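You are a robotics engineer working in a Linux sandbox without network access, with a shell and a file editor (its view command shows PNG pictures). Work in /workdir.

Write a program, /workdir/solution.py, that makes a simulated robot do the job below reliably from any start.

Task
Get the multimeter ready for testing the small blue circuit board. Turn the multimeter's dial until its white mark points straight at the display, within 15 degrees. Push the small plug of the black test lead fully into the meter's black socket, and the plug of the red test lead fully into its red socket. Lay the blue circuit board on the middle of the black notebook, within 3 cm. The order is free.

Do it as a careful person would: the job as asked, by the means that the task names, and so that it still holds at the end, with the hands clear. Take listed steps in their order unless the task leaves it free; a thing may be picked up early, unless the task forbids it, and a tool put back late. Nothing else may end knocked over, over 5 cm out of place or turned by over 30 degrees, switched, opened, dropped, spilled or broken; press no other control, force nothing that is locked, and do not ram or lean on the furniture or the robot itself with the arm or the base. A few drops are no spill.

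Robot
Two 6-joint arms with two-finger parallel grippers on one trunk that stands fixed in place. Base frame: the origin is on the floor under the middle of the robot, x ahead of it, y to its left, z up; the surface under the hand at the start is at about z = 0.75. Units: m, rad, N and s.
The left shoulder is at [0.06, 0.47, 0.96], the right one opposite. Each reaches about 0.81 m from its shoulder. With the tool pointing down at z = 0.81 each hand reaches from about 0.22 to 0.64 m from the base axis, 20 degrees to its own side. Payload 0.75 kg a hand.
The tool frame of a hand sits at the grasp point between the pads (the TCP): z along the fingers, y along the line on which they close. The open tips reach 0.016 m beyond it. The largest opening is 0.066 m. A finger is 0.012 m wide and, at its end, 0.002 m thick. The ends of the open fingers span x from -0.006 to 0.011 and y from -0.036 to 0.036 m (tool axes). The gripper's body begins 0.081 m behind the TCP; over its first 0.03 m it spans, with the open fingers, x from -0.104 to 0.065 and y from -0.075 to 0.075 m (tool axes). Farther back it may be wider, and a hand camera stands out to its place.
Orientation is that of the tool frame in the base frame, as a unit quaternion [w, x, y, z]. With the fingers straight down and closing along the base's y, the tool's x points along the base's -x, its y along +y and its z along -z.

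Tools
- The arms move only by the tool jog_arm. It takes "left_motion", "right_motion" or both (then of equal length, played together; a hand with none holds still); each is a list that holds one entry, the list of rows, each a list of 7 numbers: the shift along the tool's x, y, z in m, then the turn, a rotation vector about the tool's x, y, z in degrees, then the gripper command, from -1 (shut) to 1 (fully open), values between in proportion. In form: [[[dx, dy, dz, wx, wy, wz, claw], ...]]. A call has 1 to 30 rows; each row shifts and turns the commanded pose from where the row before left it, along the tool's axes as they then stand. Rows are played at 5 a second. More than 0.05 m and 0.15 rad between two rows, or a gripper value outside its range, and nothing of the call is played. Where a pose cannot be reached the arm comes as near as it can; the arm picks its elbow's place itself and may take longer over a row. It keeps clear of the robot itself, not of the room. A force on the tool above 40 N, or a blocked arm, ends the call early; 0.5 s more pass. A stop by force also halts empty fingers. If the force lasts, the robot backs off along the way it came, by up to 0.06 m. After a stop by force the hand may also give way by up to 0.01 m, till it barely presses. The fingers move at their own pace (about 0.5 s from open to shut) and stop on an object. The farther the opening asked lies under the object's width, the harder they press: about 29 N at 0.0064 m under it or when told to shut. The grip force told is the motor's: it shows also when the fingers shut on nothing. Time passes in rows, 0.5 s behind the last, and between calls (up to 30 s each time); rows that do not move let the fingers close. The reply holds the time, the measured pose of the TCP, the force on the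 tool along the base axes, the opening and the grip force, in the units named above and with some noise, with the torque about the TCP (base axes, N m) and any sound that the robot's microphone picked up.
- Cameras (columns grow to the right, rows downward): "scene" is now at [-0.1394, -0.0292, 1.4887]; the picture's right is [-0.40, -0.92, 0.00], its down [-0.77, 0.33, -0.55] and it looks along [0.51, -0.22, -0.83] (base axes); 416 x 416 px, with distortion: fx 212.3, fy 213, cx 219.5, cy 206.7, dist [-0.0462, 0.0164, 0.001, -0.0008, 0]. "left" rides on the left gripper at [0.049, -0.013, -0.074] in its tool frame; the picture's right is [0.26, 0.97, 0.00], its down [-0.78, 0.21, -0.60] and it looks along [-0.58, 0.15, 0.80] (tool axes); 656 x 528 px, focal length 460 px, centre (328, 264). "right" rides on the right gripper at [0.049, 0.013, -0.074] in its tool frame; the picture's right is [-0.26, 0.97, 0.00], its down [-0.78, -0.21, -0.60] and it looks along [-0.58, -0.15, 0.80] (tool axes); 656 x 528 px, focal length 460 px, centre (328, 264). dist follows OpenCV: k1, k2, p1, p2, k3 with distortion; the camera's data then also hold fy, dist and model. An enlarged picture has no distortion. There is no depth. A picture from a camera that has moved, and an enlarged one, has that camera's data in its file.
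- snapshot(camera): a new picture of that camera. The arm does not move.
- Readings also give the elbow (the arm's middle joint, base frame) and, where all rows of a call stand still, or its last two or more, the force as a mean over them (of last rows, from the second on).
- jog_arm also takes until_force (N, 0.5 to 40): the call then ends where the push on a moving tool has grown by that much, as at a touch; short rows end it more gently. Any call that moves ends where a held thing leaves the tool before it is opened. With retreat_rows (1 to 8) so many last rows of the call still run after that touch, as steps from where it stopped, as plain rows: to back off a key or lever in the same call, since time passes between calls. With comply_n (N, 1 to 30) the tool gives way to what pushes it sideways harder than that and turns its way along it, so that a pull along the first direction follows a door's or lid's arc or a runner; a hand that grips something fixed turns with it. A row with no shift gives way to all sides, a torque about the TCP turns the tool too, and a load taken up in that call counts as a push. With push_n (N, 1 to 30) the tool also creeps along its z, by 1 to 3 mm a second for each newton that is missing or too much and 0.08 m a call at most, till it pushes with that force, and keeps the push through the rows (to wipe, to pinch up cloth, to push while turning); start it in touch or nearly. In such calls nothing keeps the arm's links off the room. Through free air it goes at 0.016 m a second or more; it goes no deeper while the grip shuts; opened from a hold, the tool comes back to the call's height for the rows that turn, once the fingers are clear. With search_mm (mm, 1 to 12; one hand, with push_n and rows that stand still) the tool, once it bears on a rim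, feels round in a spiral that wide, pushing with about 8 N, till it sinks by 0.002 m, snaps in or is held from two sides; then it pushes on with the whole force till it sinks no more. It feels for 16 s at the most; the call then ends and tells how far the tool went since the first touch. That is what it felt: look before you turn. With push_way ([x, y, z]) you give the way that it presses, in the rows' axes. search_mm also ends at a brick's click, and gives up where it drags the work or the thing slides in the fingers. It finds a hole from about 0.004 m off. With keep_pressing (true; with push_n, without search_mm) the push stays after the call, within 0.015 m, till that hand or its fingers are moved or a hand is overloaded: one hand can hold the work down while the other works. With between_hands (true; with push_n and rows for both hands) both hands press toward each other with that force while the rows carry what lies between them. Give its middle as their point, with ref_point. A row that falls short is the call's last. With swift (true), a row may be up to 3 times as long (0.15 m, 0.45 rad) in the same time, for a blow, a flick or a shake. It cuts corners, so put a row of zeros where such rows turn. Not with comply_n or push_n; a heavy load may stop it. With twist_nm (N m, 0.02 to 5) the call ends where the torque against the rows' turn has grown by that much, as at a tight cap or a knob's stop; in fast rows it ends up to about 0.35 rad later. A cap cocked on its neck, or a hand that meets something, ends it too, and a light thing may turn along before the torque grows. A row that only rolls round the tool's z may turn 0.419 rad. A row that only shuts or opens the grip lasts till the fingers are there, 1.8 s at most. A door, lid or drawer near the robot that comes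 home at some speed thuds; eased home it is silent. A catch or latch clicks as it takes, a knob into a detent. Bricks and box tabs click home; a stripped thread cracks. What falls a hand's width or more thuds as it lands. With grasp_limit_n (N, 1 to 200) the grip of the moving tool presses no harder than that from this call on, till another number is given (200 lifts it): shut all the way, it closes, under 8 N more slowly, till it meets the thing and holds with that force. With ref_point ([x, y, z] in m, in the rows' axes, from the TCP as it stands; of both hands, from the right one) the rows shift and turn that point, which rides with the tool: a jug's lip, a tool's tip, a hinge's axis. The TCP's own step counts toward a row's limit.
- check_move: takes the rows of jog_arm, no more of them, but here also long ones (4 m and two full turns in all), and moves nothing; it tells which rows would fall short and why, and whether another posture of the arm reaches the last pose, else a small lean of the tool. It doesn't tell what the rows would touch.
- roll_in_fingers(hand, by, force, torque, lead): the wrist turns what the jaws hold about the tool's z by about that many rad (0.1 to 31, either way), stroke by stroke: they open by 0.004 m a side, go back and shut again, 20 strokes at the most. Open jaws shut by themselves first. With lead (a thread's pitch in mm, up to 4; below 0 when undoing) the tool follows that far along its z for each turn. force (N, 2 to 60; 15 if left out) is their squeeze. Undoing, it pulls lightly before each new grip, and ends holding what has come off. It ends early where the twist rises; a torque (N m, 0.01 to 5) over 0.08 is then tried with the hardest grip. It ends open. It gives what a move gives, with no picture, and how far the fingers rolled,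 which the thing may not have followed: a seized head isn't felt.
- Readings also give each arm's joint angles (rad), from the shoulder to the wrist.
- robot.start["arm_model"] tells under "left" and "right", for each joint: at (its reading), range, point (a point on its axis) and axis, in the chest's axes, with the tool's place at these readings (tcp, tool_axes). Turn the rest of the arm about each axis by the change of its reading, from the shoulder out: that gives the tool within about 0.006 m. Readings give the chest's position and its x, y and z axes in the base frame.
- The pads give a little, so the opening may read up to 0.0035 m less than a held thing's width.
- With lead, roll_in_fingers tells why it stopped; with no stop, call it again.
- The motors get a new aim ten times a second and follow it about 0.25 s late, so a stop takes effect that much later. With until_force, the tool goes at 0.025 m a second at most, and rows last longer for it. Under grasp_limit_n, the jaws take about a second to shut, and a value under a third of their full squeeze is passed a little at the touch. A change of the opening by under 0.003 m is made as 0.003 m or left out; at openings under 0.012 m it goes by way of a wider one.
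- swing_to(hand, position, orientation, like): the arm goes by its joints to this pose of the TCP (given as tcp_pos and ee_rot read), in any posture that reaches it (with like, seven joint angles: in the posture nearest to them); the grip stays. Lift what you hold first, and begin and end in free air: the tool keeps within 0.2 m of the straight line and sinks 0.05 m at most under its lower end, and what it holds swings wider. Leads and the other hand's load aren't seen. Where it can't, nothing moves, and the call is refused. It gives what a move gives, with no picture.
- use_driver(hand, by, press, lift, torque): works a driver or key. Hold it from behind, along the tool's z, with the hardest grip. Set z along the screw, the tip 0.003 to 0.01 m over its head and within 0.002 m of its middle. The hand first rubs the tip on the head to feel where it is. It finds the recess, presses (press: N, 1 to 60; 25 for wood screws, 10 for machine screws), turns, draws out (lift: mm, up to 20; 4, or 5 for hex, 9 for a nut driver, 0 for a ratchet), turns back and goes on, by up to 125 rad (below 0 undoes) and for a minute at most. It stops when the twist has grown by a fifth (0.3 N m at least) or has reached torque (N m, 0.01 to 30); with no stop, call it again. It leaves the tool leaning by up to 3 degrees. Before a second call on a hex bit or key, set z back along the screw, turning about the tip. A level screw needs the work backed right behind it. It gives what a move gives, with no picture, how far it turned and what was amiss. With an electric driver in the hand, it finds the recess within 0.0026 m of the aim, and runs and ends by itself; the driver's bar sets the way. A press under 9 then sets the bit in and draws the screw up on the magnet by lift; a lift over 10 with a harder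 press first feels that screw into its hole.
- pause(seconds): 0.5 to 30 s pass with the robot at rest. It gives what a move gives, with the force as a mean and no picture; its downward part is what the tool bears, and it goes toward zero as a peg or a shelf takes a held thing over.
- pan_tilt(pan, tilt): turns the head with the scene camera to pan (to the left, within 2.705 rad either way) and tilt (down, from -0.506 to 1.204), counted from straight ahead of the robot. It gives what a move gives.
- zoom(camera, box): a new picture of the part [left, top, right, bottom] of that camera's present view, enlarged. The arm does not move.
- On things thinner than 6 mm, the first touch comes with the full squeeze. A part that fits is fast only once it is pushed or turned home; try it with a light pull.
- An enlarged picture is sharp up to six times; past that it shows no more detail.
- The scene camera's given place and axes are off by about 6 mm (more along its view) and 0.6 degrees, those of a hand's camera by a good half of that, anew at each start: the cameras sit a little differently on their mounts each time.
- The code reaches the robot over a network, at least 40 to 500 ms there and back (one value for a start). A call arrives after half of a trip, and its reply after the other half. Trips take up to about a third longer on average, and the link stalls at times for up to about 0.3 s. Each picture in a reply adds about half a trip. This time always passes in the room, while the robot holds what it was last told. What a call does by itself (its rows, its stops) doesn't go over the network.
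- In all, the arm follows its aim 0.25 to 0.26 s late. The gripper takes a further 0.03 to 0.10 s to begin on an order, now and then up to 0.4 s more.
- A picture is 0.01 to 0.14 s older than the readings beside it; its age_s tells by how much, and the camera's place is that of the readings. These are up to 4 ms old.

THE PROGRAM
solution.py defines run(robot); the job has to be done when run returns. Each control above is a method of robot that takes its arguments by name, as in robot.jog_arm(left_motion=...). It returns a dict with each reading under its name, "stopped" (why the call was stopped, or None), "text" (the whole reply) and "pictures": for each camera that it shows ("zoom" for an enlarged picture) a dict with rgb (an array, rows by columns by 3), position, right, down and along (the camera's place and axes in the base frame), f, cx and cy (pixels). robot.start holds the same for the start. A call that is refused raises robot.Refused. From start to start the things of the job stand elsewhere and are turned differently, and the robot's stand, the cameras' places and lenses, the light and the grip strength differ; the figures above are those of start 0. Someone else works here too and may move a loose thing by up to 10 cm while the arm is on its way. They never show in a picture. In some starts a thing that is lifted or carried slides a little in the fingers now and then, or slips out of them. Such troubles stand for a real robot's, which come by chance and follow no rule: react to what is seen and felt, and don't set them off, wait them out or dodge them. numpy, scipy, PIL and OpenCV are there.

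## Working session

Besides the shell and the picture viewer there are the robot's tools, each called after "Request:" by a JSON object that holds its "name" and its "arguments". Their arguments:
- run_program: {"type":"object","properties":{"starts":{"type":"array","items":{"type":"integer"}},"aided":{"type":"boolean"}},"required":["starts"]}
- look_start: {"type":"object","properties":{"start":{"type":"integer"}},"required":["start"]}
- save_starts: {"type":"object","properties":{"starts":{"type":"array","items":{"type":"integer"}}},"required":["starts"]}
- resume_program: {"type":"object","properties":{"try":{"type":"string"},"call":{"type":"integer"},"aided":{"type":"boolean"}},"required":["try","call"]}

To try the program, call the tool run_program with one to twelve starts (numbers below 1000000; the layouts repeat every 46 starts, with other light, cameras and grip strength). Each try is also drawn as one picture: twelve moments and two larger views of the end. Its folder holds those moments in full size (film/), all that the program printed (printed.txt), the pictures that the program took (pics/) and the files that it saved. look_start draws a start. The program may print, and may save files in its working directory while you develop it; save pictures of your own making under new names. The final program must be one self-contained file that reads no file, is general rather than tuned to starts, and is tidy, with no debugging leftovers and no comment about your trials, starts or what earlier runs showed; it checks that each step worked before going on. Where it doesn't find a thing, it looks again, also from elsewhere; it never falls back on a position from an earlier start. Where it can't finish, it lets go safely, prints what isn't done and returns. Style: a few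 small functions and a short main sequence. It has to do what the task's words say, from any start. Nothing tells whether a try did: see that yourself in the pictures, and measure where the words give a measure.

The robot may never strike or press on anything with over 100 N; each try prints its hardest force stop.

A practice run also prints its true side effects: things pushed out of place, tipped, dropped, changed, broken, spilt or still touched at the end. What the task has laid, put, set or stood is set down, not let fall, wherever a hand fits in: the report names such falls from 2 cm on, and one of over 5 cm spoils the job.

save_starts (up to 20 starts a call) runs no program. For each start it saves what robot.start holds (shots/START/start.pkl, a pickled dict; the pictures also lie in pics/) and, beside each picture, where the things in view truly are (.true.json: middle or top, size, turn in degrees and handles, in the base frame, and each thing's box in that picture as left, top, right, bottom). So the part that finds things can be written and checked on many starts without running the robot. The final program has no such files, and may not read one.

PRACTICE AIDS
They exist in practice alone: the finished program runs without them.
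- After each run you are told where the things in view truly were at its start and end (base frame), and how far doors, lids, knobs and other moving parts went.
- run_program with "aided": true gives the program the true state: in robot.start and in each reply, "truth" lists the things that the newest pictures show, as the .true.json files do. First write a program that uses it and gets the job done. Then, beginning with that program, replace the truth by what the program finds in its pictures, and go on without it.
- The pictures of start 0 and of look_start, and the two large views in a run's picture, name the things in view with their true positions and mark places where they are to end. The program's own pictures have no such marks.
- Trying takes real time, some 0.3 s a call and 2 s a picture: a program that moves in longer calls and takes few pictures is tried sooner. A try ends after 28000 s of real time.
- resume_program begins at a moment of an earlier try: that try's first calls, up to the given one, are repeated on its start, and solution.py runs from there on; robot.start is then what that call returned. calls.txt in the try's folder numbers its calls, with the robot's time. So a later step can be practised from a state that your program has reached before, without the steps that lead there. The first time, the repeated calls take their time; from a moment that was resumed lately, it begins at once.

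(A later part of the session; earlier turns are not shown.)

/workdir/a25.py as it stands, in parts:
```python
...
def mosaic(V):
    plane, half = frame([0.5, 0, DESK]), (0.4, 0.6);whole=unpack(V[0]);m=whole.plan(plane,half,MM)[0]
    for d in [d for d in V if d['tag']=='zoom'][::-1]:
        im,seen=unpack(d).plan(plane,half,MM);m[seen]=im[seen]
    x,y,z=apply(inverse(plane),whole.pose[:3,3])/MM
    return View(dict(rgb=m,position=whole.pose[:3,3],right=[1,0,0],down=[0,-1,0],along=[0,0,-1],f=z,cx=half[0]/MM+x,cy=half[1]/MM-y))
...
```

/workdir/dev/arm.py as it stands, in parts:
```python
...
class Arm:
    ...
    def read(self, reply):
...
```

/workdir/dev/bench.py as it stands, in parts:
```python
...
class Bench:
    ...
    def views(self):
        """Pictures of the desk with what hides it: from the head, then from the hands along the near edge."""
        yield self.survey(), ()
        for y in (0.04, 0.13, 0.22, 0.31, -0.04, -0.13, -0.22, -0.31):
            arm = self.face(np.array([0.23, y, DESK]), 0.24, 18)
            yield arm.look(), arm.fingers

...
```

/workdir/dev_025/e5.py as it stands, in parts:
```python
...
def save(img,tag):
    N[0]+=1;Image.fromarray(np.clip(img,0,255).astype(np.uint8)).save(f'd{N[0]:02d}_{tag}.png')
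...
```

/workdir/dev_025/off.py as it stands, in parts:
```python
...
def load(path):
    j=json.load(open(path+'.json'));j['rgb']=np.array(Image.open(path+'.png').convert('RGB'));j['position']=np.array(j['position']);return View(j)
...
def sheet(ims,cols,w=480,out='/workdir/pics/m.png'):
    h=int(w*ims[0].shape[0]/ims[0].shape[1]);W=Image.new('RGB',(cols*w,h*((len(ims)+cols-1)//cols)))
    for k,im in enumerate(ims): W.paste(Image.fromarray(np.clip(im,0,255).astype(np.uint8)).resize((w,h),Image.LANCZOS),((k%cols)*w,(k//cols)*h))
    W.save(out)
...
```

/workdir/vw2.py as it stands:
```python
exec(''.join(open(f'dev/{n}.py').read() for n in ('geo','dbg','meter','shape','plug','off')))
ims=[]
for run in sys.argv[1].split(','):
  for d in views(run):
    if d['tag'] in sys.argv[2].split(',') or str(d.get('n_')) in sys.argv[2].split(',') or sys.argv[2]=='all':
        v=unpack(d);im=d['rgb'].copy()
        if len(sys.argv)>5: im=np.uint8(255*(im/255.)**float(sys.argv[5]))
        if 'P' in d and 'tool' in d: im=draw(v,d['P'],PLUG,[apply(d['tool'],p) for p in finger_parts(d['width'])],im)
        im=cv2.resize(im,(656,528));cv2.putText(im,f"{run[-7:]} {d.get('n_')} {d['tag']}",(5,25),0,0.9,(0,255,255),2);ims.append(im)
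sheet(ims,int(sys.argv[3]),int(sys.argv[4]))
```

```bash
cd /workdir && for s in 0 3 6; do echo "== $s"; f=$(find runs/026_start$s -name log.txt); grep -n -E "mark|dial shut|sight|STOP|TROUBLE" $f | head -30 | cut -c1-220; done
```

```text
== 0
6:sight 44 [349.  -41.8 773.5] yaw -100.8 z [ 0.038 -0.023  0.999]
7:keep 2 sight
10:sight 49 [368.1 -63.3 774.4] yaw -100.5 z [ 0.024 -0.014  1.   ]
11:keep 3 sight
14:sight 51 [355.6 -51.6 774. ] yaw -97.9 z [ 0.009 -0.005  1.   ]
15:keep 4 sight
18:sight 53 [356.9 -56.  776.2] yaw -97.1 z [ 0.001 -0.005  1.   ]
19:keep 5 sight
24:sight 39 [360.1 -57.1 776.2] yaw -97.0 z [-0.004  0.008  1.   ]
25:keep 6 sight
26:mark 181 0.87
28:sight 39 [359.9 -57.9 775.9] yaw -97.0 z [-0.002  0.006  1.   ]
29:keep 7 sight
34:dial shut None [361.6 -59.2 794.4] yaw -95.7 z [ 0.006 -0.005 -1.   ] [ 6.9 10.8 -1.6] [0.38, -0.18, -0.09] 0.0058 29.1 []
36:sight 0 [359.9 -57.9 775.9] yaw -97.0 z [-0.002  0.006  1.   ]
37:keep 8 sight
38:TROUBLE the multimeter is not where it was seen
43:sight 48 [363.9 -61.5 775.8] yaw 173.2 z [-0.001  0.001  1.   ]
44:keep 10 sight
45:mark 180 0.86
47:sight 50 [365.5 -62.1 775.8] yaw 173.1 z [ 0.    -0.001  1.   ]
48:keep 11 sight
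53:dial shut None [366.4 -63.6 796.3] yaw -6.5 z [ 0.002 -0.006 -1.   ] [ 4.3  4.2 -0.9] [0.35, -0.24, -0.1] 0.0058 28.5 []
55:sight 0 [365.5 -62.1 775.8] yaw 173.1 z [ 0.    -0.001  1.   ]
56:keep 12 sight
57:TROUBLE the multimeter is not where it was seen
62:sight 49 [365.1 -63.1 776.2] yaw 83.4 z [-0.002  0.005  1.   ]
63:keep 14 sight
64:mark 180 0.94
66:sight 48 [364.8 -63.5 776.1] yaw 83.4 z [-0.001  0.004  1.   ]
== 3
6:sight 49 [270.8 -22.2 784.6] yaw 97.3 z [ 0.008 -0.007  1.   ]
7:keep 2 sight
10:sight 53 [277.9 -10.2 780.5] yaw 97.4 z [-0.019 -0.004  1.   ]
11:keep 3 sight
14:sight 49 [283.9 -32.1 775.1] yaw 92.6 z [ 0.023 -0.002  1.   ]
15:keep 4 sight
18:sight 51 [285.1 -27.1 775.7] yaw 91.8 z [-0.004  0.014  1.   ]
19:keep 5 sight
24:sight 45 [276.9 -20.8 776.1] yaw 95.2 z [0.003 0.01  1.   ]
25:keep 6 sight
26:mark 180 1.03
28:sight 45 [277.3 -21.1 776.2] yaw 95.2 z [0.003 0.009 1.   ]
29:keep 7 sight
34:dial shut None [279.1 -23.1 797.4] yaw -84.7 z [ 0.004 -0.007 -1.   ] [ 5.7 11.2 -0.2] [-0.16, 0.17, -0.06] 0.0056 31.1 []
36:sight 0 [277.3 -21.1 776.2] yaw 95.2 z [0.003 0.009 1.   ]
37:keep 8 sight
38:TROUBLE the multimeter is not where it was seen
43:sight 51 [283.  -23.2 776.3] yaw 5.9 z [0.007 0.002 1.   ]
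44:keep 10 sight
45:mark 181 0.99
47:sight 36 [285.  -21.8 776.2] yaw 5.9 z [-0.007  0.003  1.   ]
48:keep 11 sight
51:dial shut None [284.7 -22.5 796.7] yaw 7.1 z [ 0.018 -0.004 -1.   ] [-1.2 -3.4  4.8] [0.2, -0.19, 0.02] 0.0056 31.2 []
53:sight 53 [284.  -21.7 776.2] yaw 4.8 z [0.007 0.003 1.   ]
54:keep 12 sight
55:mark 91 0.91
101:sight 20 [284.1 -18.8 775.6] yaw 4.6 z [0.015 0.002 1.   ]
102:keep 24 sight
106:sight 25 [283.3 -18.6 775.7] yaw 4.8 z [0.005 0.001 1.   ]
107:keep 26 sight
== 6
6:sight 42 [305.8 130.8 776.4] yaw -23.5 z [-0.011 -0.026  1.   ]
7:keep 2 sight
10:sight 53 [307.2 127.9 776.5] yaw -23.5 z [0.033 0.043 0.999]
11:keep 3 sight
14:sight 49 [306.6 135.2 774.5] yaw -26.8 z [-0.001  0.008  1.   ]
15:keep 4 sight
18:sight 53 [305.1 129.  775.8] yaw -26.3 z [-0.007  0.005  1.   ]
19:keep 5 sight
24:sight 36 [305.8 130.3 776.3] yaw -28.0 z [ 0.015 -0.013  1.   ]
25:keep 6 sight
26:mark 181 0.78
28:sight 39 [305.1 130.5 776.3] yaw -28.0 z [ 0.015 -0.008  1.   ]
29:keep 7 sight
33:dial shut None [305.3 131.1 796.6] yaw 152.9 z [-0.001 -0.003 -1.   ] [-2.6  5.3  3.2] [-0.39, -0.28, 0.04] 0.0057 33.1 []
35:sight 37 [305.5 130.  776.3] yaw -28.0 z [ 0.014 -0.013  1.   ]
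36:keep 8 sight
37:mark 91 0.82
86:sight 26 [305.3 130.8 776.3] yaw -28.1 z [ 0.005 -0.007  1.   ]
87:keep 20 sight
91:sight 23 [305.4 130.9 776.3] yaw -28.0 z [ 0.008 -0.01   1.   ]
92:keep 22 sight
104:sight 25 [305.2 130.7 776.3] yaw -28.2 z [ 0.007 -0.011  1.   ]
105:keep 23 sight
110:sight 45 [304.  130.1 776.7] yaw -28.7 z [ 0.01  -0.015  1.   ]
111:keep 25 sight
121:TROUBLE a place is out of both cameras' reach
```

```bash
cd /workdir && cat runs/026_start2/log.txt | grep -v -E "^keep|glide|travel|^sight" | cut -c1-200 | head -150
```

```text
meter 0.6 [369. -46. 776.] yaw -90.0 z [0. 0. 1.] [(array([0.42, 0.23]), array([0.89, 0.58]))]
offsets [  6.5  -4.8  -5.2  -9.9 -27.7  -1.   -2.2   2.7  27.4] [0.1]
offsets [ 18.5   5.1 -23.9 -25.6 -19.1  48.2  -2.5   5.   -2.7] [4.1 3.8]
offsets [ 10.4  10.3 -32.4 -13.9 -18.8  22.9  -5.3   5.7   9.1] [2.1 6.3 8. ]
offsets [  8.2  -7.7  -0.3 -13.8 -34.4  18.9   1.2   0.5  11.3] [5.3 8.7 5.  7.6]
mount right [ 6.2 -0.7 -6.9] [0.83 0.85 0.85 0.83 0.85]
offsets [ 10.2   8.5  -4.7 -12.9 -39.2  28.7   2.1   0.2   3.7] [0.7 0.6 1.1 1. ]
mark 181 0.93
dial shut None [369.9 -48.3 796.8] yaw -88.6 z [ 0.003 -0.004 -1.   ] [ 0.3  2.4 -0.7] [0.35, -0.2, -0.02] 0.0058 31.0 []
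TROUBLE the multimeter is not where it was seen
meter 0.62 [370. -47. 776.] yaw 180.0 z [0. 0. 1.] [(array([0.42, 0.23]), array([0.89, 0.58]))]
mark 180 0.84
dial shut None [371.5 -49.7 796.6] yaw 0.4 z [ 0.009 -0.011 -1.   ] [ 8.4 10.2  1. ] [-0.19, 0.23, -0.04] 0.0058 31.2 []
TROUBLE the multimeter is not where it was seen
meter 0.64 [371. -48. 776.] yaw 90.0 z [0. 0. 1.] [(array([0.42, 0.23]), array([0.89, 0.58]))]
mark 180 0.93
dial shut None [370.7 -51.1 795.6] yaw -88.8 z [-0.004 -0.007 -1.   ] [ 5.   5.9 -0.1] [-0.03, -0.03, 0.02] 0.0058 31.1 []
TROUBLE the multimeter is not where it was seen
meter 0.59 [371. -49. 776.] yaw 0.0 z [0. 0. 1.] [(array([0.42, 0.23]), array([0.89, 0.58]))]
mark 181 0.89
dial shut None [371.4 -50.9 796.6] yaw 2.2 z [ 0.005 -0.004 -1.   ] [ 9.  13.3  0. ] [-0.29, 0.18, 0.02] 0.0058 30.8 []
TROUBLE the multimeter is not where it was seen
meter 0.51 [370. -49. 776.] yaw -90.0 z [0. 0. 1.] [(array([0.42, 0.23]), array([0.89, 0.58]))]
board 0.56 [ 318.  -130.5  750. ] yaw 40.0 z [0. 0. 1.]
notebook 0.92 [ 598. -171.  750.] yaw 0.0 z [0. 0. 1.]
see board 0.77 [ 318.  -130.5  750. ] yaw 44.0 z [0. 0. 1.]
PLAN board right [ 324.6 -137.3  767.5] yaw -46.0 z [-0.18   0.186 -0.966] 0.042 [ 587.5 -176.9  780.8] yaw -151.0 z [ 0.356  0.197 -0.914] 0.068
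see board 0.72 [ 317.3 -130.5  750. ] yaw 44.0 z [0. 0. 1.]
board shut None [ 324.6 -137.2  766.7] yaw -45.6 z [-0.178  0.188 -0.966] [-1.5 -1.3  5.7] [-0.08, -0.11, 0.03] 0.0409 31.0 []
board over None [ 587.4 -174.6  810.9] yaw -150.8 z [ 0.361  0.205 -0.91 ] [-15.1  -8.4   2.7] [0.03, 0.06, -0.02] 0.0409 31.3 []
board laid None [ 586.7 -176.2  779.5] yaw -150.7 z [ 0.354  0.198 -0.914] [-1.2 -0.2  6.7] [-0.25, 0.4, 0.04] 0.0409 31.0 []
board 0.75 [ 607.5 -174.   750. ] yaw 120.0 z [0. 0. 1.]
notebook 0.86 [ 595. -171.  750.] yaw 0.0 z [0. 0. 1.]
guess 0.78 [228.3  69.1 750. ] yaw -60.0 z [0. 0. 1.]
offsets [-13.6  -0.7   0.8  11.5 -12.4   4.2   4.6   0.8   9.9] [0.2]
offsets [ -2.4 -15.4  27.6  -4.5 -28.4 125.2   1.9   0.8 115.8] [1.9 1.9]
offsets [  0.8 -14.   25.  -10.8 -21.9 123.2   0.5   0.4 104.8] [2.8 2.5 3.1]
offsets [ -1.7 -10.3  17.9  -4.7 -23.2 109.9   1.7   0.8  95.5] [4.  1.6 4.  2.6]
mount left [ 1.8  3.  -3.1] [0.87 0.89 0.87 0.89 0.89]
offsets [ -4.7   4.1   1.3   7.8 -17.8  67.8   3.3   1.3  62.8] [1.4 1.7 2.7 0.9]
see plug red 0.85 0.74 [228.9  65.  750.6] yaw -47.4 z [-0.018 -0.028  0.999]
PLAN red 1.1 left flip 180 tilt 22 swing 90
see plug red 0.88 0.84 [231.3  63.4 751.8] yaw -47.6 z [-0.052  0.02   0.998]
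see plug red 0.87 0.86 [230.   63.9 750.5] yaw -47.8 z [-0.029 -0.006  1.   ]
plug shut None [232.9  61.2 773.3] yaw -47.9 z [-0.248  0.278 -0.928] [-1.1  1.5  3.9] [0.05, -0.06, -0.04] 0.0077 30.9 []
see held 1.39 [-1.1 -0.1 -1.5 -1.5  1.1 -1.8] 0.0077
see held 1.71 [-0.2 -0.1 -0.2 -0.   0.  -0.9] 0.0077
see held 1.59 [ 0.  -0.  -0.  -0.  -0.2 -0.6] 0.0077
before push [ 0.8 -0.6  1.1] socket [335.9 -67.  776.4]
press 7 [336.5 -64.  775.3] None [336.1 -59.4 799.9] yaw 96.3 z [ 0.027 -0.35  -0.937] [-5.4  6.7  8. ] [-0.53, -0.21, 0.17] 0.0077 30.9 []
press 14 [336.6 -63.4 775.2] None [336.  -58.9 799.9] yaw 95.8 z [ 0.032 -0.345 -0.938] [  4.9 -12.2  14.9] [-0.47, 0.07, 0.09] 0.0076 31.1 []
press 21 [336.8 -60.5 774.7] None [336.  -56.3 799.3] yaw 94.9 z [ 0.037 -0.333 -0.942] [ 10.7 -22.5  21. ] [-0.27, 0.18, 0.1] 0.0077 30.9 []
press 28 [336.4 -58.8 774. ] None [335.6 -54.8 798.7] yaw 94.6 z [ 0.038 -0.326 -0.945] [  9.1 -22.4  25.4] [-0.55, -0.06, 0.1] 0.0076 30.8 []
press 36 [334.1 -49.1 766.7] None [333.5 -46.1 791.5] yaw 94.0 z [ 0.03  -0.289 -0.957] [  5.5 -13.9  34. ] [-0.06, 0.08, -0.03] 0.0077 31.5 []
STOP left [ 3.9 -8.3  2.7] 0.059 stopped in row 2 (left hand): the force on the tool passed its limit at 44 N (the readings are from after the stop); the commanded pose is now the measured one
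press 45 [334.1 -49.3 766.6] stopped in row 2 (left hand): the force on the tool passed its limit at 44 N (the readings are from after the stop); the commanded pose is now the measured one [333.4 -46.
PUSH 45 False [ 3.9 -8.3  2.7]
see held 1.4 [ 0.   0.1  9.1  0.1  6.2 -1. ] 0.0077
RESULT left False 0.059 [ 7.4  0.7 -0.3 -1.3  1.8 -1.7]
see held 0.46 [ 0.6 -1.   1.6 -2.9 -5.9 -1.5] 0.0077
before push [-0.6 -0.7  3.9] socket [333.5 -57.2 776.4]
press 7 [332.6 -51.1 769.7] None [332.4 -44.9 792.2] yaw 96.9 z [-0.023 -0.437 -0.899] [ 6.1 -9.7  6.4] [0.24, 0.21, -0.15] 0.0077 31.1 ['stops so far: 1, the hardest at 44 N']
press 14 [332.4 -49.8 769.2] None [331.9 -43.9 791.8] yaw 95.4 z [-0.013 -0.425 -0.905] [ 2.3 -5.6 11.8] [-0.4, -0.22, 0.18] 0.0077 31.1 ['stops so far: 1, the hardest at 44 N']
press 21 [332.1 -48.3 769.2] None [331.5 -42.6 791.8] yaw 94.2 z [-0.009 -0.416 -0.909] [  8.4 -17.5  17.6] [-0.26, -0.07, 0.13] 0.0076 30.6 ['stops so far: 1, the hardest at 44 N']
press 28 [331.3 -45.8 769.1] None [330.6 -40.5 791.8] yaw 93.2 z [-0.009 -0.403 -0.915] [  3.7 -12.2  23.2] [-0.58, -0.3, 0.3] 0.0076 30.9 ['stops so far: 1, the hardest at 44 N']
STOP left [ 4.6 -6.5 -0.8] 0.081 stopped in row 2 (left hand): the force on the tool passed its limit at 40 N (the readings are from after the stop); the commanded pose is now the measured one
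press 36 [331.4 -45.7 769.4] stopped in row 2 (left hand): the force on the tool passed its limit at 40 N (the readings are from after the stop); the commanded pose is now the measured one [330.5 -40.
PUSH 36 False [ 4.6 -6.5 -0.8]
see held 1.47 [-0.6  0.5  7.2  3.  11.1  1.3] 0.0076
RESULT left False 0.081 [ 4.6  3.   0.6  0.   7.6 -1.4]
see held 1.63 [-0.8  0.5  7.1  3.1 11.2  1.1] 0.0077
STOPOVER [330.  90. 750.] yaw -30.0 z [0. 0. 1.]
see held 1.66 [0.3 0.1 0.4 0.1 0.3 0.2] 0.0077
plug stood None [333.1  88.2 765.6] yaw -26.6 z [-0.255  0.122 -0.959] [-5.7  7.2  5.7] [-0.03, 0.05, 0.08] 0.0077 31.0 ['stops so far: 2, the hardest at 44 N']
guess 0.77 [331.2  93.  750. ] yaw -40.0 z [0. 0. 1.]
see plug red 0.66 0.47 [335.   89.4 748.3] yaw -36.9 z [-0.182  0.04   0.983]
PLAN red 1.0 left flip 0 tilt 22 swing -30
see plug red 0.67 0.19 [335.4  85.1 750.6] yaw 172.6 z [-0.084  0.121  0.989]
TROUBLE the red plug is not where it was seen
meter 0.51 [368. -37. 776.] yaw -90.0 z [0. 0. 1.] [(array([0.42, 0.23]), array([0.89, 0.58]))]
guess 0.77 [331.2  93.  750. ] yaw -40.0 z [0. 0. 1.]
see plug red 0.68 0.44 [334.7  89.6 748.9] yaw -40.7 z [-0.058  0.004  0.998]
guess 0.62 [354.7 123.3 750. ] yaw -100.0 z [0. 0. 1.]
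see plug red 0.71 0.35 [355.9 121.3 749.3] yaw -88.3 z [-0.054 -0.082  0.995]
guess 0.55 [353.7 185.8 750. ] yaw 100.0 z [0. 0. 1.]
see plug red 0.55 0.35 [352.  182.3 750.1] yaw 89.2 z [-0.211 -0.005  0.977]
guess 0.7 [330.3  92.7 750. ] yaw -40.0 z [0. 0. 1.]
guess 0.6 [352.4 123.3 750. ] yaw -100.0 z [0. 0. 1.]
guess 0.53 [349.3 150.9 750. ] yaw 100.0 z [0. 0. 1.]
see plug red 0.54 0.41 [353.4 178.9 751.5] yaw 92.6 z [-0.139 -0.17   0.976]
guess 0.66 [334.   92.7 750. ] yaw -40.0 z [0. 0. 1.]
guess 0.6 [352.7 184.5 750. ] yaw 100.0 z [0. 0. 1.]
guess 0.54 [353.7 174.1 750. ] yaw -100.0 z [0. 0. 1.]
guess 0.71 [341.7  90.2 750. ] yaw 160.0 z [0. 0. 1.]
guess 0.65 [341.8  88.9 750. ] yaw 160.0 z [0. 0. 1.]
guess 0.6 [354.7 186.8 750. ] yaw 100.0 z [0. 0. 1.]
guess 0.61 [336.6  90.6 750. ] yaw -20.0 z [0. 0. 1.]
guess 0.55 [358.7 129.8 750. ] yaw -100.0 z [0. 0. 1.]
guess 0.54 [484.9 103.8 750. ] yaw -80.0 z [0. 0. 1.]
see plug red 0.56 0.35 [479.1 108.8 749.8] yaw -62.4 z [-0.06  -0.276  0.959]
guess 0.77 [328.8  92.  750. ] yaw -40.0 z [0. 0. 1.]
guess 0.57 [353.7 120.3 750. ] yaw -100.0 z [0. 0. 1.]
guess 0.56 [352. 176. 750.] yaw 100.0 z [0. 0. 1.]
guess 0.75 [330.2  93.  750. ] yaw -40.0 z [0. 0. 1.]
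guess 0.44 [344.8 -43.6 750. ] yaw 180.0 z [0. 0. 1.]
guess 0.44 [350.9 117.8 750. ] yaw -80.0 z [0. 0. 1.]
guess 0.43 [345.4 -30.4 750. ] yaw -100.0 z [0. 0. 1.]
guess 0.32 [294.3  24.1 750. ] yaw 80.0 z [0. 0. 1.]
guess 0.32 [299.8  49.4 750. ] yaw 140.0 z [0. 0. 1.]
TROUBLE the red plug was not found
meter 0.51 [368. -37. 776.] yaw -90.0 z [0. 0. 1.] [(array([0.42, 0.23]), array([0.89, 0.58]))]
guess 0.77 [331.2  93.  750. ] yaw -40.0 z [0. 0. 1.]
see plug red 0.67 0.43 [334.8  89.7 748.8] yaw -40.5 z [-0.066  0.006  0.998]
guess 0.62 [354.7 123.3 750. ] yaw -100.0 z [0. 0. 1.]
see plug red 0.71 0.34 [356.  121.5 748.9] yaw -88.5 z [-0.04  -0.119  0.992]
guess 0.55 [353.7 185.8 750. ] yaw 100.0 z [0. 0. 1.]
see plug red 0.56 0.33 [352.  182.1 749.9] yaw 88.9 z [-0.222  0.001  0.975]
guess 0.7 [330.6  92.7 750. ] yaw -40.0 z [0. 0. 1.]
guess 0.6 [352.4 124.  750. ] yaw -100.0 z [0. 0. 1.]
guess 0.53 [349.3 152.2 750. ] yaw 100.0 z [0. 0. 1.]
see plug red 0.56 0.41 [353.2 179.1 751.2] yaw 91.9 z [-0.146 -0.132  0.98 ]
guess 0.65 [334.   92.7 750. ] yaw -40.0 z [0. 0. 1.]
guess 0.6 [352.7 184.5 750. ] yaw 100.0 z [0. 0. 1.]
guess 0.53 [353.7 175.8 750. ] yaw -100.0 z [0. 0. 1.]
guess 0.72 [341.3  89.9 750. ] yaw 160.0 z [0. 0. 1.]
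guess 0.6 [354.7 186.8 750. ] yaw 100.0 z [0. 0. 1.]
guess 0.59 [342.5  87.9 750. ] yaw 160.0 z [0. 0. 1.]
guess 0.61 [336.6  90.6 750. ] yaw -20.0 z [0. 0. 1.]
guess 0.55 [358.7 129.1 750. ] yaw -100.0 z [0. 0. 1.]
guess 0.52 [355.  189.9 750. ] yaw 100.0 z [0. 0. 1.]
guess 0.77 [328.8  92.  750. ] yaw -40.0 z [0. 0. 1.]
guess 0.56 [353.  118.9 750. ] yaw -100.0 z [0. 0. 1.]
guess 0.56 [352.  175.3 750. ] yaw 100.0 z [0. 0. 1.]
guess 0.76 [330.2  92.7 750. ] yaw -40.0 z [0. 0. 1.]
guess 0.45 [344.1 -42.2 750. ] yaw -120.0 z [0. 0. 1.]
guess 0.44 [351.6 117.1 750. ] yaw -80.0 z [0. 0. 1.]
guess 0.43 [345.4 -30.4 750. ] yaw -100.0 z [0. 0. 1.]
guess 0.31 [300.1  50.1 750. ] yaw 140.0 z [0. 0. 1.]
guess 0.28 [293.8   9.8 750. ] yaw 100.0 z [0. 0. 1.]
TROUBLE the red plug was not found
meter 0.51 [368. -37. 776.] yaw -90.0 z [0. 0. 1.] [(array([0.42, 0.23]), array([0.89, 0.58]))]
guess 0.76 [331.2  93.  750. ] yaw -40.0 z [0. 0. 1.]
see plug red 0.67 0.44 [334.9  89.5 748.9] yaw -40.9 z [-0.059  0.006  0.998]
guess 0.62 [354.7 123.3 750. ] yaw -100.0 z [0. 0. 1.]
see plug red 0.72 0.35 [355.9 121.5 749.1] yaw -88.6 z [-0.047 -0.101  0.994]
guess 0.55 [353.7 185.8 750. ] yaw 100.0 z [0. 0. 1.]
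see plug red 0.55 0.33 [351.4 181.9 749.8] yaw 89.0 z [-0.144  0.015  0.989]
guess 0.7 [329.9  92.7 750. ] yaw -40.0 z [0. 0. 1.]
guess 0.6 [352.7 123.3 750. ] yaw -100.0 z [0. 0. 1.]
guess 0.53 [349.3 151.6 750. ] yaw 100.0 z [0. 0. 1.]
```

View /workdir/runs/026_start2/film.png

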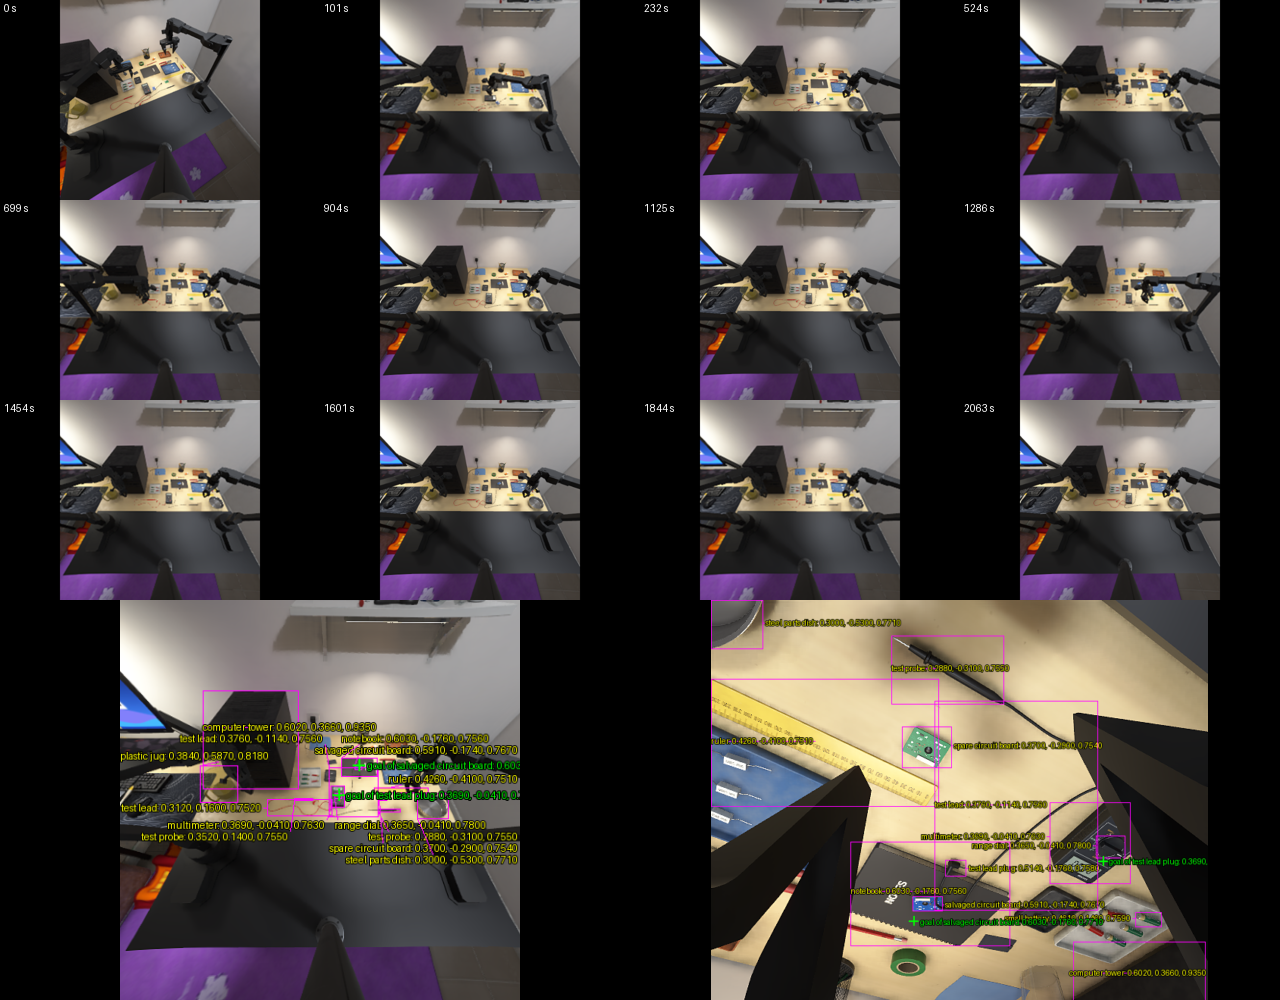

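```bash
cd /workdir && grep -n -E "keep .* (survey|plug|held|laid|board)" runs/026_start2/log.txt | head -40 | tr '\n' ';'; python3 - <<'E'
import pickle,numpy as np
from PIL import Image
f=open('runs/026_start2/views.pkl','rb');S=[]
while True:
    try:d=pickle.load(f)
    except EOFError:break
    if d['tag']=='survey':S.append(d)
print([d['n_'] for d in S])
ims=[np.rot90(d['rgb'][250:950,50:600],1) for d in (S[0],S[4],S[6],S[8])]
Image.fromarray(np.vstack([np.hstack(ims[:2]),np.hstack(ims[2:])])).save('pics/m.png')
E
```

```text
3:keep 1 survey;40:keep 9 survey;57:keep 13 survey;76:keep 17 survey;95:keep 21 survey;97:keep 22 survey;102:keep 23 board;106:keep 24 board;116:keep 25 laid;118:keep 26 survey;121:keep 27 survey;143:keep 32 plug;147:keep 33 plug;153:keep 34 plug;160:keep 35 held;163:keep 36 held;168:keep 38 held;187:keep 41 held;191:keep 42 held;210:keep 45 held;214:keep 46 held;220:keep 48 held;225:keep 49 survey;229:keep 50 plug;233:keep 51 plug;236:keep 52 survey;238:keep 53 survey;242:keep 54 plug;246:keep 55 plug;250:keep 56 plug;257:keep 57 plug;272:keep 58 plug;289:keep 59 survey;291:keep 60 survey;295:keep 61 plug;299:keep 62 plug;303:keep 63 plug;310:keep 64 plug;339:keep 65 survey;341:keep 66 survey;[1, 9, 13, 17, 21, 22, 26, 27, 49, 52, 53, 59, 60, 65, 66, 71, 72, 77, 78, 84, 85, 90, 91, 99, 100, 103, 104, 114, 115, 124, 125, 134, 135, 144, 145, 155, 156]
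```

View /workdir/pics/m.png

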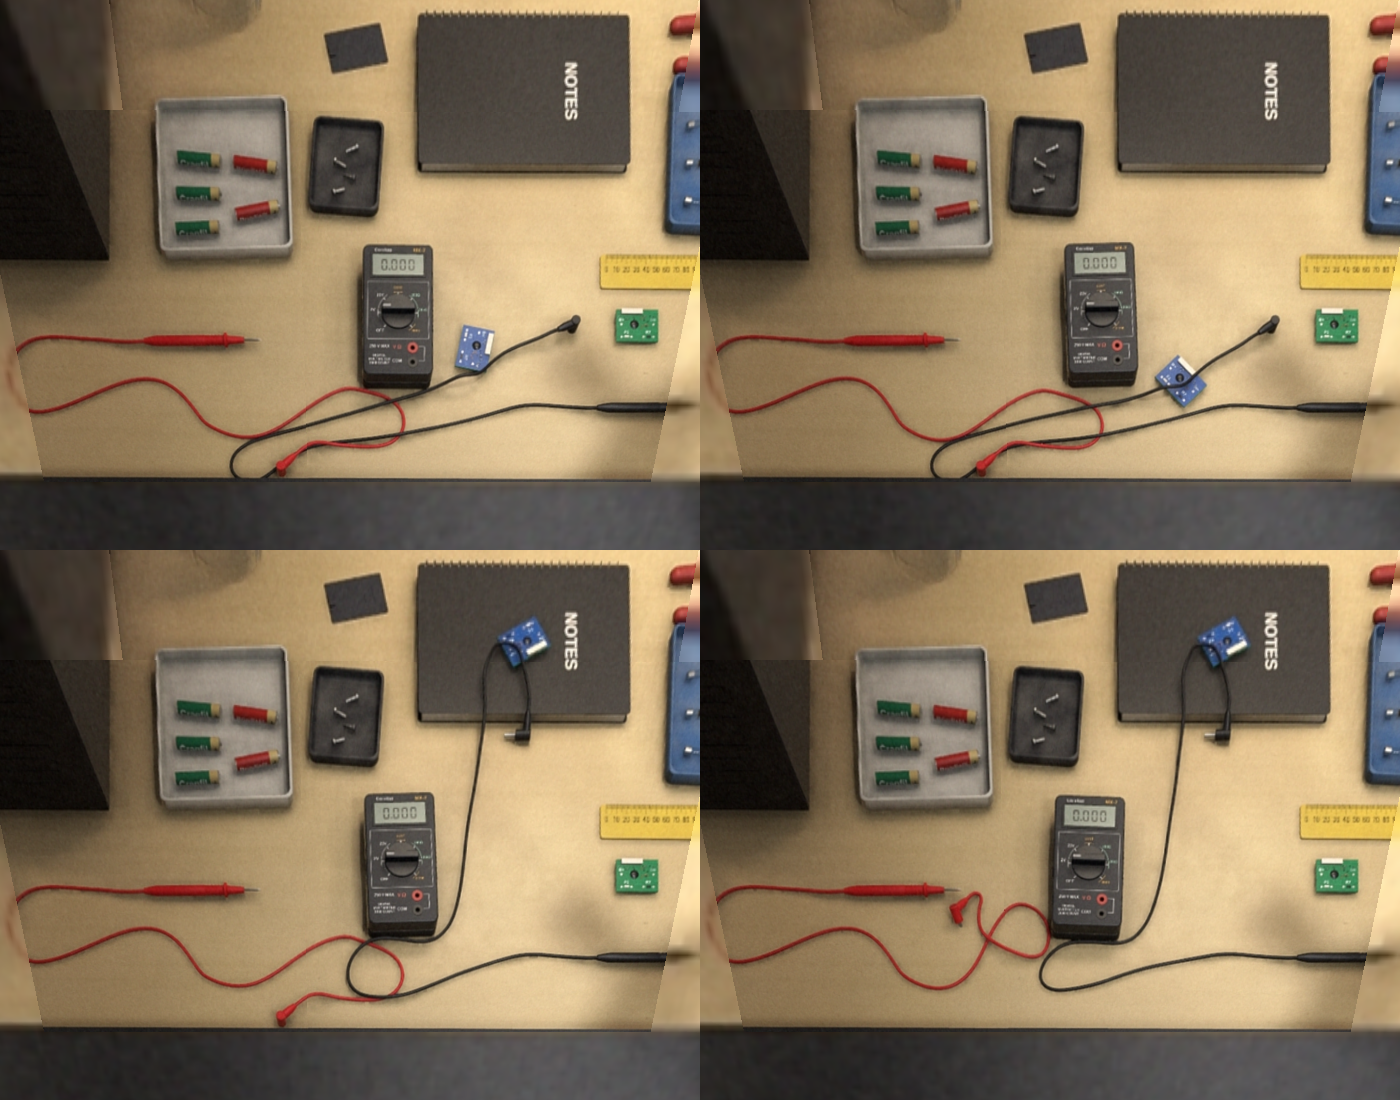

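```bash
cd /workdir && grep -n -i -E "snap|heard|click|thud" runs/026_start*/calls.txt | grep -v snapshot | cut -c1-200 | head -20; head -c 600 runs/026_start2/calls.txt; for s in 0 3 5 6 7; do grep -E "before push|^press|PUSH|RESULT" runs/026_start$s/log.txt | cut -c1-190; done; python3 vw2.py runs/026_start2 38,41,42,45,48,50,51,54 4 1600
```

```text
1 5.5 s jog_arm
2 9.0 s jog_arm
3 10.5 s pan_tilt
4 10.6 s snapshot
5 11.5 s zoom
6 12.2 s zoom
7 13.1 s zoom
8 16.8 s jog_arm
9 21.9 s jog_arm
10 22.1 s snapshot
11 28.7 s jog_arm
12 28.9 s snapshot
13 37.5 s jog_arm
14 38.8 s jog_arm
15 39.0 s snapshot
16 45.5 s jog_arm
17 45.7 s snapshot
18 53.5 s jog_arm
19 53.7 s snapshot
20 58.0 s jog_arm
21 58.2 s snapshot
22 60.8 s jog_arm
23 63.2 s jog_arm
24 64.7 s jog_arm
25 66.2 s jog_arm
26 67.7 s jog_arm
27 69.2 s jog_arm
28 74.3 s jog_arm
29 76.3 s jog_arm
30 78.2 s jog_arm
31 80.4 s jog_arm
32 83.7 s jog_arm
33 83.9 s snapshot
34 90.6 s jog_armbefore push [ 1.  -1.2  0.8] socket [ 375.5 -112.3  775.6]
press 7 [ 374.2 -112.9  776.2] None [ 374.2 -113.1  798.7] yaw 81.1 z [-0.043 -0.212 -0.976] [ 7.8  8.4 18. ] [-0.55, 0.26, 0.03] 0.0077 28.9 []
press 14 [ 374.3 -112.8  774.8] None [ 374.3 -113.1  797.3] yaw 81.2 z [-0.045 -0.208 -0.977] [ 4.3  4.5 22.7] [-0.59, 0.18, 0.04] 0.0077 29.1 ['heard: snap']
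PUSH 14 True [ 4.3  4.5 22.7]
RESULT right True 0.076 [ 0.7  0.  -0.7 -0.1  0.   0.7]
before push [ 0.8 -1.8  3.3] socket [ 375.2 -100.5  776.4]
press 7 [ 376.2 -102.3  775.8] None [ 376.1 -102.5  800. ] yaw -105.3 z [ 0.018  0.031 -0.999] [-0.4  0.3  8.4] [0.2, -0.11, -0.07] 0.0077 29.1 []
press 14 [ 375.9 -102.7  775.3] None [ 375.8 -102.8  799.6] yaw -105.0 z [ 0.017  0.03  -0.999] [ 1.6  3.3 11.4] [0.33, -0.23, -0.01] 0.0074 28.7 []
press 21 [ 375.3 -103.7  774. ] None [ 375.2 -103.7  798.3] yaw -104.7 z [ 0.018  0.026 -0.999] [ 1.1  2.9 17.6] [0.27, 0.05, -0.04] 0.0077 29.5 ['heard: snap']
PUSH 21 True [ 1.1  2.9 17.6]
RESULT right True 0.111 [ 1.1 -0.6 -1.5 -1.6 -0.   4.8]
before push [-0.2  1.   3.4] socket [301.2 -65.3 776.4]
press 7 [301.3 -65.4 776.9] None [300.4 -64.  799.1] yaw 125.7 z [ 0.107 -0.166 -0.98 ] [ 3.3  5.7 11.3] [-0.39, -0.02, -0.06] 0.0076 30.6 []
press 14 [299.8 -65.5 775.8] None [299.2 -64.1 798. ] yaw 125.1 z [ 0.093 -0.163 -0.982] [ 5.2  6.2 15.3] [-0.34, -0.11, 0.06] 0.0076 31.1 ['heard: snap']
PUSH 14 True [ 5.2  6.2 15.3]
RESULT right True 0.098 [-2.   0.3  1.2  0.2  3.5 -1.1]
before push [-0.3  0.1  1.6] socket [388.9 -44.5 775.3]
press 7 [388.2 -43.3 776.2] None [386.8 -41.7 798.9] yaw 130.5 z [ 0.217 -0.25  -0.943] [-2.8  4.   9.9] [-0.6, -0.3, -0.04] 0.0084 16.8 []
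press 14 [386.4 -42.  775.1] None [385.2 -40.5 797.8] yaw 130.7 z [ 0.208 -0.245 -0.947] [ 12.6 -19.3  17.9] [0.41, 0.05, 0.01] 0.0081 33.0 []
press 21 [385.3 -40.4 774. ] None [384.2 -39.  796.7] yaw 130.9 z [ 0.204 -0.238 -0.95 ] [ 16.5 -23.8  21.6] [-0.05, 0.14, 0.0] 0.0081 33.4 ['heard: snap']
PUSH 21 True [ 16.5 -23.8  21.6]
RESULT left True 0.048 [ -3.5  -1.4   2.3  -0.9   6.2 -10.3]
before push [-0.2  0.8  1.2] socket [376.7 -49.1 776.4]
press 7 [376.2 -50.4 777.2] None [377.2 -50.4 799.6] yaw -160.5 z [ 0.11   0.042 -0.993] [-2.6 -2.8 10. ] [-0.03, -0.09, 0.01] 0.0078 33.0 []
press 14 [376.  -50.5 777. ] None [377.1 -50.6 799.4] yaw -160.7 z [ 0.104  0.046 -0.994] [-3.8 -6.8 14.7] [0.36, -0.32, 0.08] 0.0078 33.6 []
press 21 [375.7 -50.5 776.8] None [377.  -50.7 799.2] yaw -161.3 z [ 0.097  0.05  -0.994] [ 4.7  2.4 21.4] [0.12, -0.18, 0.0] 0.0078 33.1 []
press 28 [372.2 -52.7 773.7] None [373.8 -52.8 796.1] yaw -161.6 z [ 0.082  0.045 -0.996] [ 1.6 -1.5 24.8] [0.37, -0.31, -0.05] 0.0078 33.1 ['heard: snap']
PUSH 28 True [ 1.6 -1.5 24.8]
RESULT right True 0.084 [-0.8 -0.5  0.  -1.4  1.8 -1. ]
before push [0.1 0.3 1.2] socket [301.7  94.3 776.6]
press 7 [301.8  94.9 777.3] None [301.3  92.9 801.1] yaw 76.8 z [-0.006 -0.122 -0.993] [ 3.7 -7.1 12.6] [0.23, 0.32, 0.01] 0.0077 33.5 []
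press 14 [302.   95.  777.1] None [301.5  93.  800.9] yaw 76.3 z [-0.005 -0.121 -0.993] [ 3.9 -7.3 17.1] [-0.09, 0.05, 0.06] 0.0077 32.7 []
press 21 [301.8  95.6 776.8] None [301.2  93.6 800.5] yaw 76.3 z [-0.006 -0.12  -0.993] [  7.3 -13.8  23.2] [0.2, 0.31, 0.05] 0.0077 33.2 []
press 28 [301.7  96.3 775.7] None [301.   94.3 799.4] yaw 75.9 z [-0.002 -0.119 -0.993] [ 11.4 -18.5  25. ] [0.17, 0.29, 0.08] 0.0077 33.1 ['heard: snap']
PUSH 28 True [ 11.4 -18.5  25. ]
RESULT left True 0.162 [ 0.1  0.   0.4 -1.9  1.5 -0.7]
before push [ 0.4 -0.8  1.1] socket [394.1 -61.1 776.5]
press 7 [393.5 -60.2 776.3] None [393.3 -60.3 798.3] yaw 20.5 z [-0.034 -0.005 -0.999] [-1.6 -0.3  9.8] [0.15, -0.2, -0.05] 0.0077 32.9 []
press 14 [393.6 -60.4 776.2] None [393.4 -60.5 798.1] yaw 20.5 z [-0.032 -0.006 -0.999] [ 5.4  6.2 16.7] [0.19, -0.09, -0.03] 0.0077 32.8 []
press 21 [393.9 -61.1 774.9] None [393.6 -61.1 796.8] yaw 20.8 z [-0.029 -0.009 -1.   ] [11.5 15.6 23. ] [-0.21, 0.28, 0.03] 0.0077 33.1 ['heard: snap']
PUSH 21 True [11.5 15.6 23. ]
RESULT right True 0.056 [-1.8  0.3  1.2  0.7  3.2 -2.2]
before push [-0.4 -0.1  2.5] socket [389.3 -39.8 775.7]
press 7 [389.9 -39.4 776.5] None [388.5 -35.4 800.3] yaw 112.2 z [ 0.105 -0.296 -0.95 ] [ 6.2 -9.5  9.6] [0.13, 0.18, 0.01] 0.0077 33.1 []
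press 14 [389.5 -38.  775.5] None [388.  -34.1 799.3] yaw 111.7 z [ 0.107 -0.287 -0.952] [-2.7  0.6 14.6] [-0.58, -0.41, 0.06] 0.0075 33.2 ['heard: snap']
PUSH 14 True [-2.7  0.6 14.6]
RESULT left True 0.047 [-1.6 -0.5 -1.  -1.3  1.5 -0.6]
```

View /workdir/pics/m.png

```text
read_image /workdir/pics/m.png failed: ret.returncode=1, ret.stderr=b'convert: the picture is 6400x2574 pixels; each side may be at most 4096\n'
```

```bash
cd /workdir && cat dev/off.py; python3 vw2.py runs/026_start2 38,41,42,45,48,50,51,54 4 450
```

```text
import pickle,glob,json,sys,time
from PIL import Image
np.set_printoptions(suppress=True,linewidth=200,precision=4)
def load(path):
    j=json.load(open(path+'.json'));j['rgb']=np.array(Image.open(path+'.png').convert('RGB'));j['position']=np.array(j['position']);return View(j)
def unpack(d):
    v=View.__new__(View);v.rgb=d['rgb'].astype(np.float32);v.pose=d['pose'];v.f=d['f'];v.centre=d['centre'];v.size=np.array(v.rgb.shape[1::-1]);return v
def sheet(ims,cols,w=480,out='/workdir/pics/m.png'):
    h=int(w*ims[0].shape[0]/ims[0].shape[1]);W=Image.new('RGB',(cols*w,h*((len(ims)+cols-1)//cols)))
    for k,im in enumerate(ims): W.paste(Image.fromarray(np.clip(im,0,255).astype(np.uint8)).resize((w,h),Image.LANCZOS),((k%cols)*w,(k//cols)*h))
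    W.save(out)
def views(run):
    f=open(run+'/views.pkl','rb');out=[]
    while True:
        try: d=pickle.load(f)
        except EOFError: return out
        out+=d if isinstance(d,list) else [d]
class Fake:
    def __init__(s,n=1): s.start=pickle.load(open(f'/workdir/shots/{n}/start.pkl','rb'))
```

View /workdir/pics/m.png

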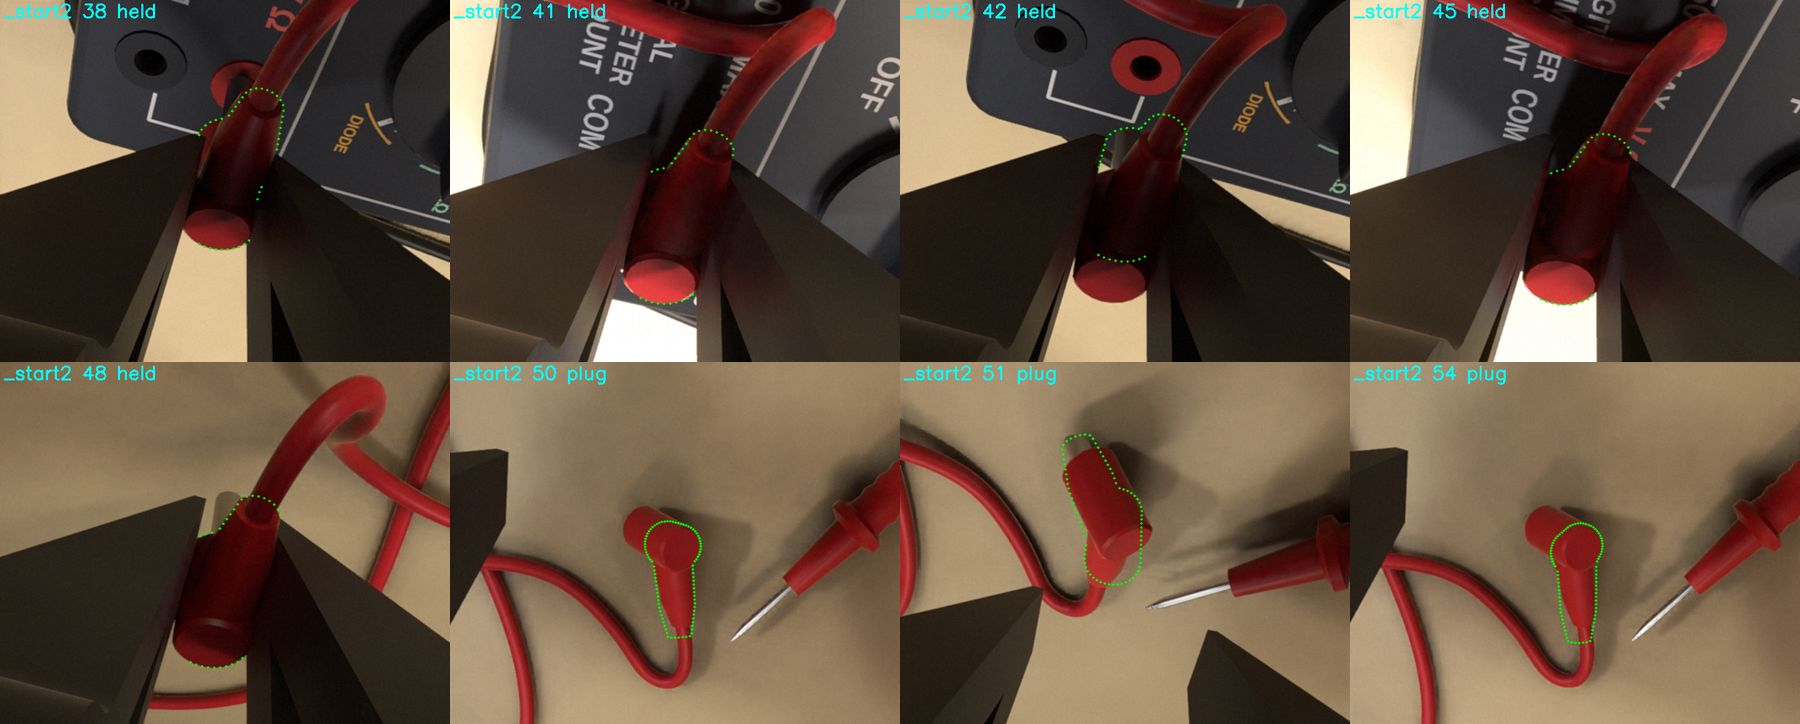

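```bash
cd /workdir && cat a25.py | head -40; ls -d runs/016_* runs/019_*
```

```text
exec(''.join(open(f'dev/{n}.py').read() for n in ('geo','dbg','meter','shape','plug','arm','bench','dial','off')))
def mosaic(V):
    plane, half = frame([0.5, 0, DESK]), (0.4, 0.6);whole=unpack(V[0]);m=whole.plan(plane,half,MM)[0]
    for d in [d for d in V if d['tag']=='zoom'][::-1]:
        im,seen=unpack(d).plan(plane,half,MM);m[seen]=im[seen]
    x,y,z=apply(inverse(plane),whole.pose[:3,3])/MM
    return View(dict(rgb=m,position=whole.pose[:3,3],right=[1,0,0],down=[0,-1,0],along=[0,0,-1],f=z,cx=half[0]/MM+x,cy=half[1]/MM-y))
def things(V):
    T={}
    for d in V[::-1]:
        for t in d.get('truth',[]): T.setdefault(t['name'],{})[tuple(np.round(t.get('centre',[0,0,0]),2))]=t
    return {k:list(v.values()) for k,v in T.items()}
if __name__=='__main__':
  ims=[]
  for run in sorted(glob.glob('runs/016_*')+glob.glob('runs/019_*')):
    V=views(run);v=mosaic(V);T=things(V);t=time.time()
    s,N=spot_body(v,'dark',frame([0.55,0,DESK]),NOTEBOOK,yawed(4,180),0.28,3*MM)
    s2,B=spot_body(v,'blue',frame([0.45,0,DESK]),BOARD,yawed(10,180),0.35,1.5*MM)
    n=T['notebook'][0];b=T['salvaged circuit board'][0]
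    print(run,round(s,2),np.round((N[:2,3]-n['centre'][:2])*1e3),round(wrap(2*(heading(N)-n['yaw']))/2),'|',round(s2,2),np.round((B[:2,3]-b['centre'][:2])*1e3),round(wrap(2*(heading(B)-b['yaw']))/2),round(time.time()-t,1),[np.round(k[:2,3]-h[:2],2) for k,h in tall_things(v)],T.get('computer tower',[{}])[0].get('centre'),T.get('computer tower',[{}])[0].get('size'))
    ims.append(np.dstack([shade_of(v.rgb,c)*255 for c in ('red','dark','blue')])[200:1000])
  sheet(ims,5,380)
runs/016_start1
runs/016_start6
runs/019_start0
runs/019_start10
runs/019_start11
runs/019_start12
runs/019_start13
runs/019_start2
runs/019_start3
runs/019_start4
runs/019_start5
runs/019_start7
runs/019_start8
runs/019_start9
```

```bash
cd /workdir && python3 - <<'E'
import sys
exec(open('a25.py').read().split("if __name__")[0])
ims=[]
for run in sorted(glob.glob('runs/016_*')+glob.glob('runs/019_*')):
    V=views(run);v=mosaic(V)
    im=np.ascontiguousarray(np.rot90(v.rgb[230:970,80:520],1)).astype(np.uint8);cv2.putText(im,run[-7:],(5,30),0,1,(0,255,255),2);ims.append(im)
sheet(ims,4,500)
E
```

```text
(no output)
```

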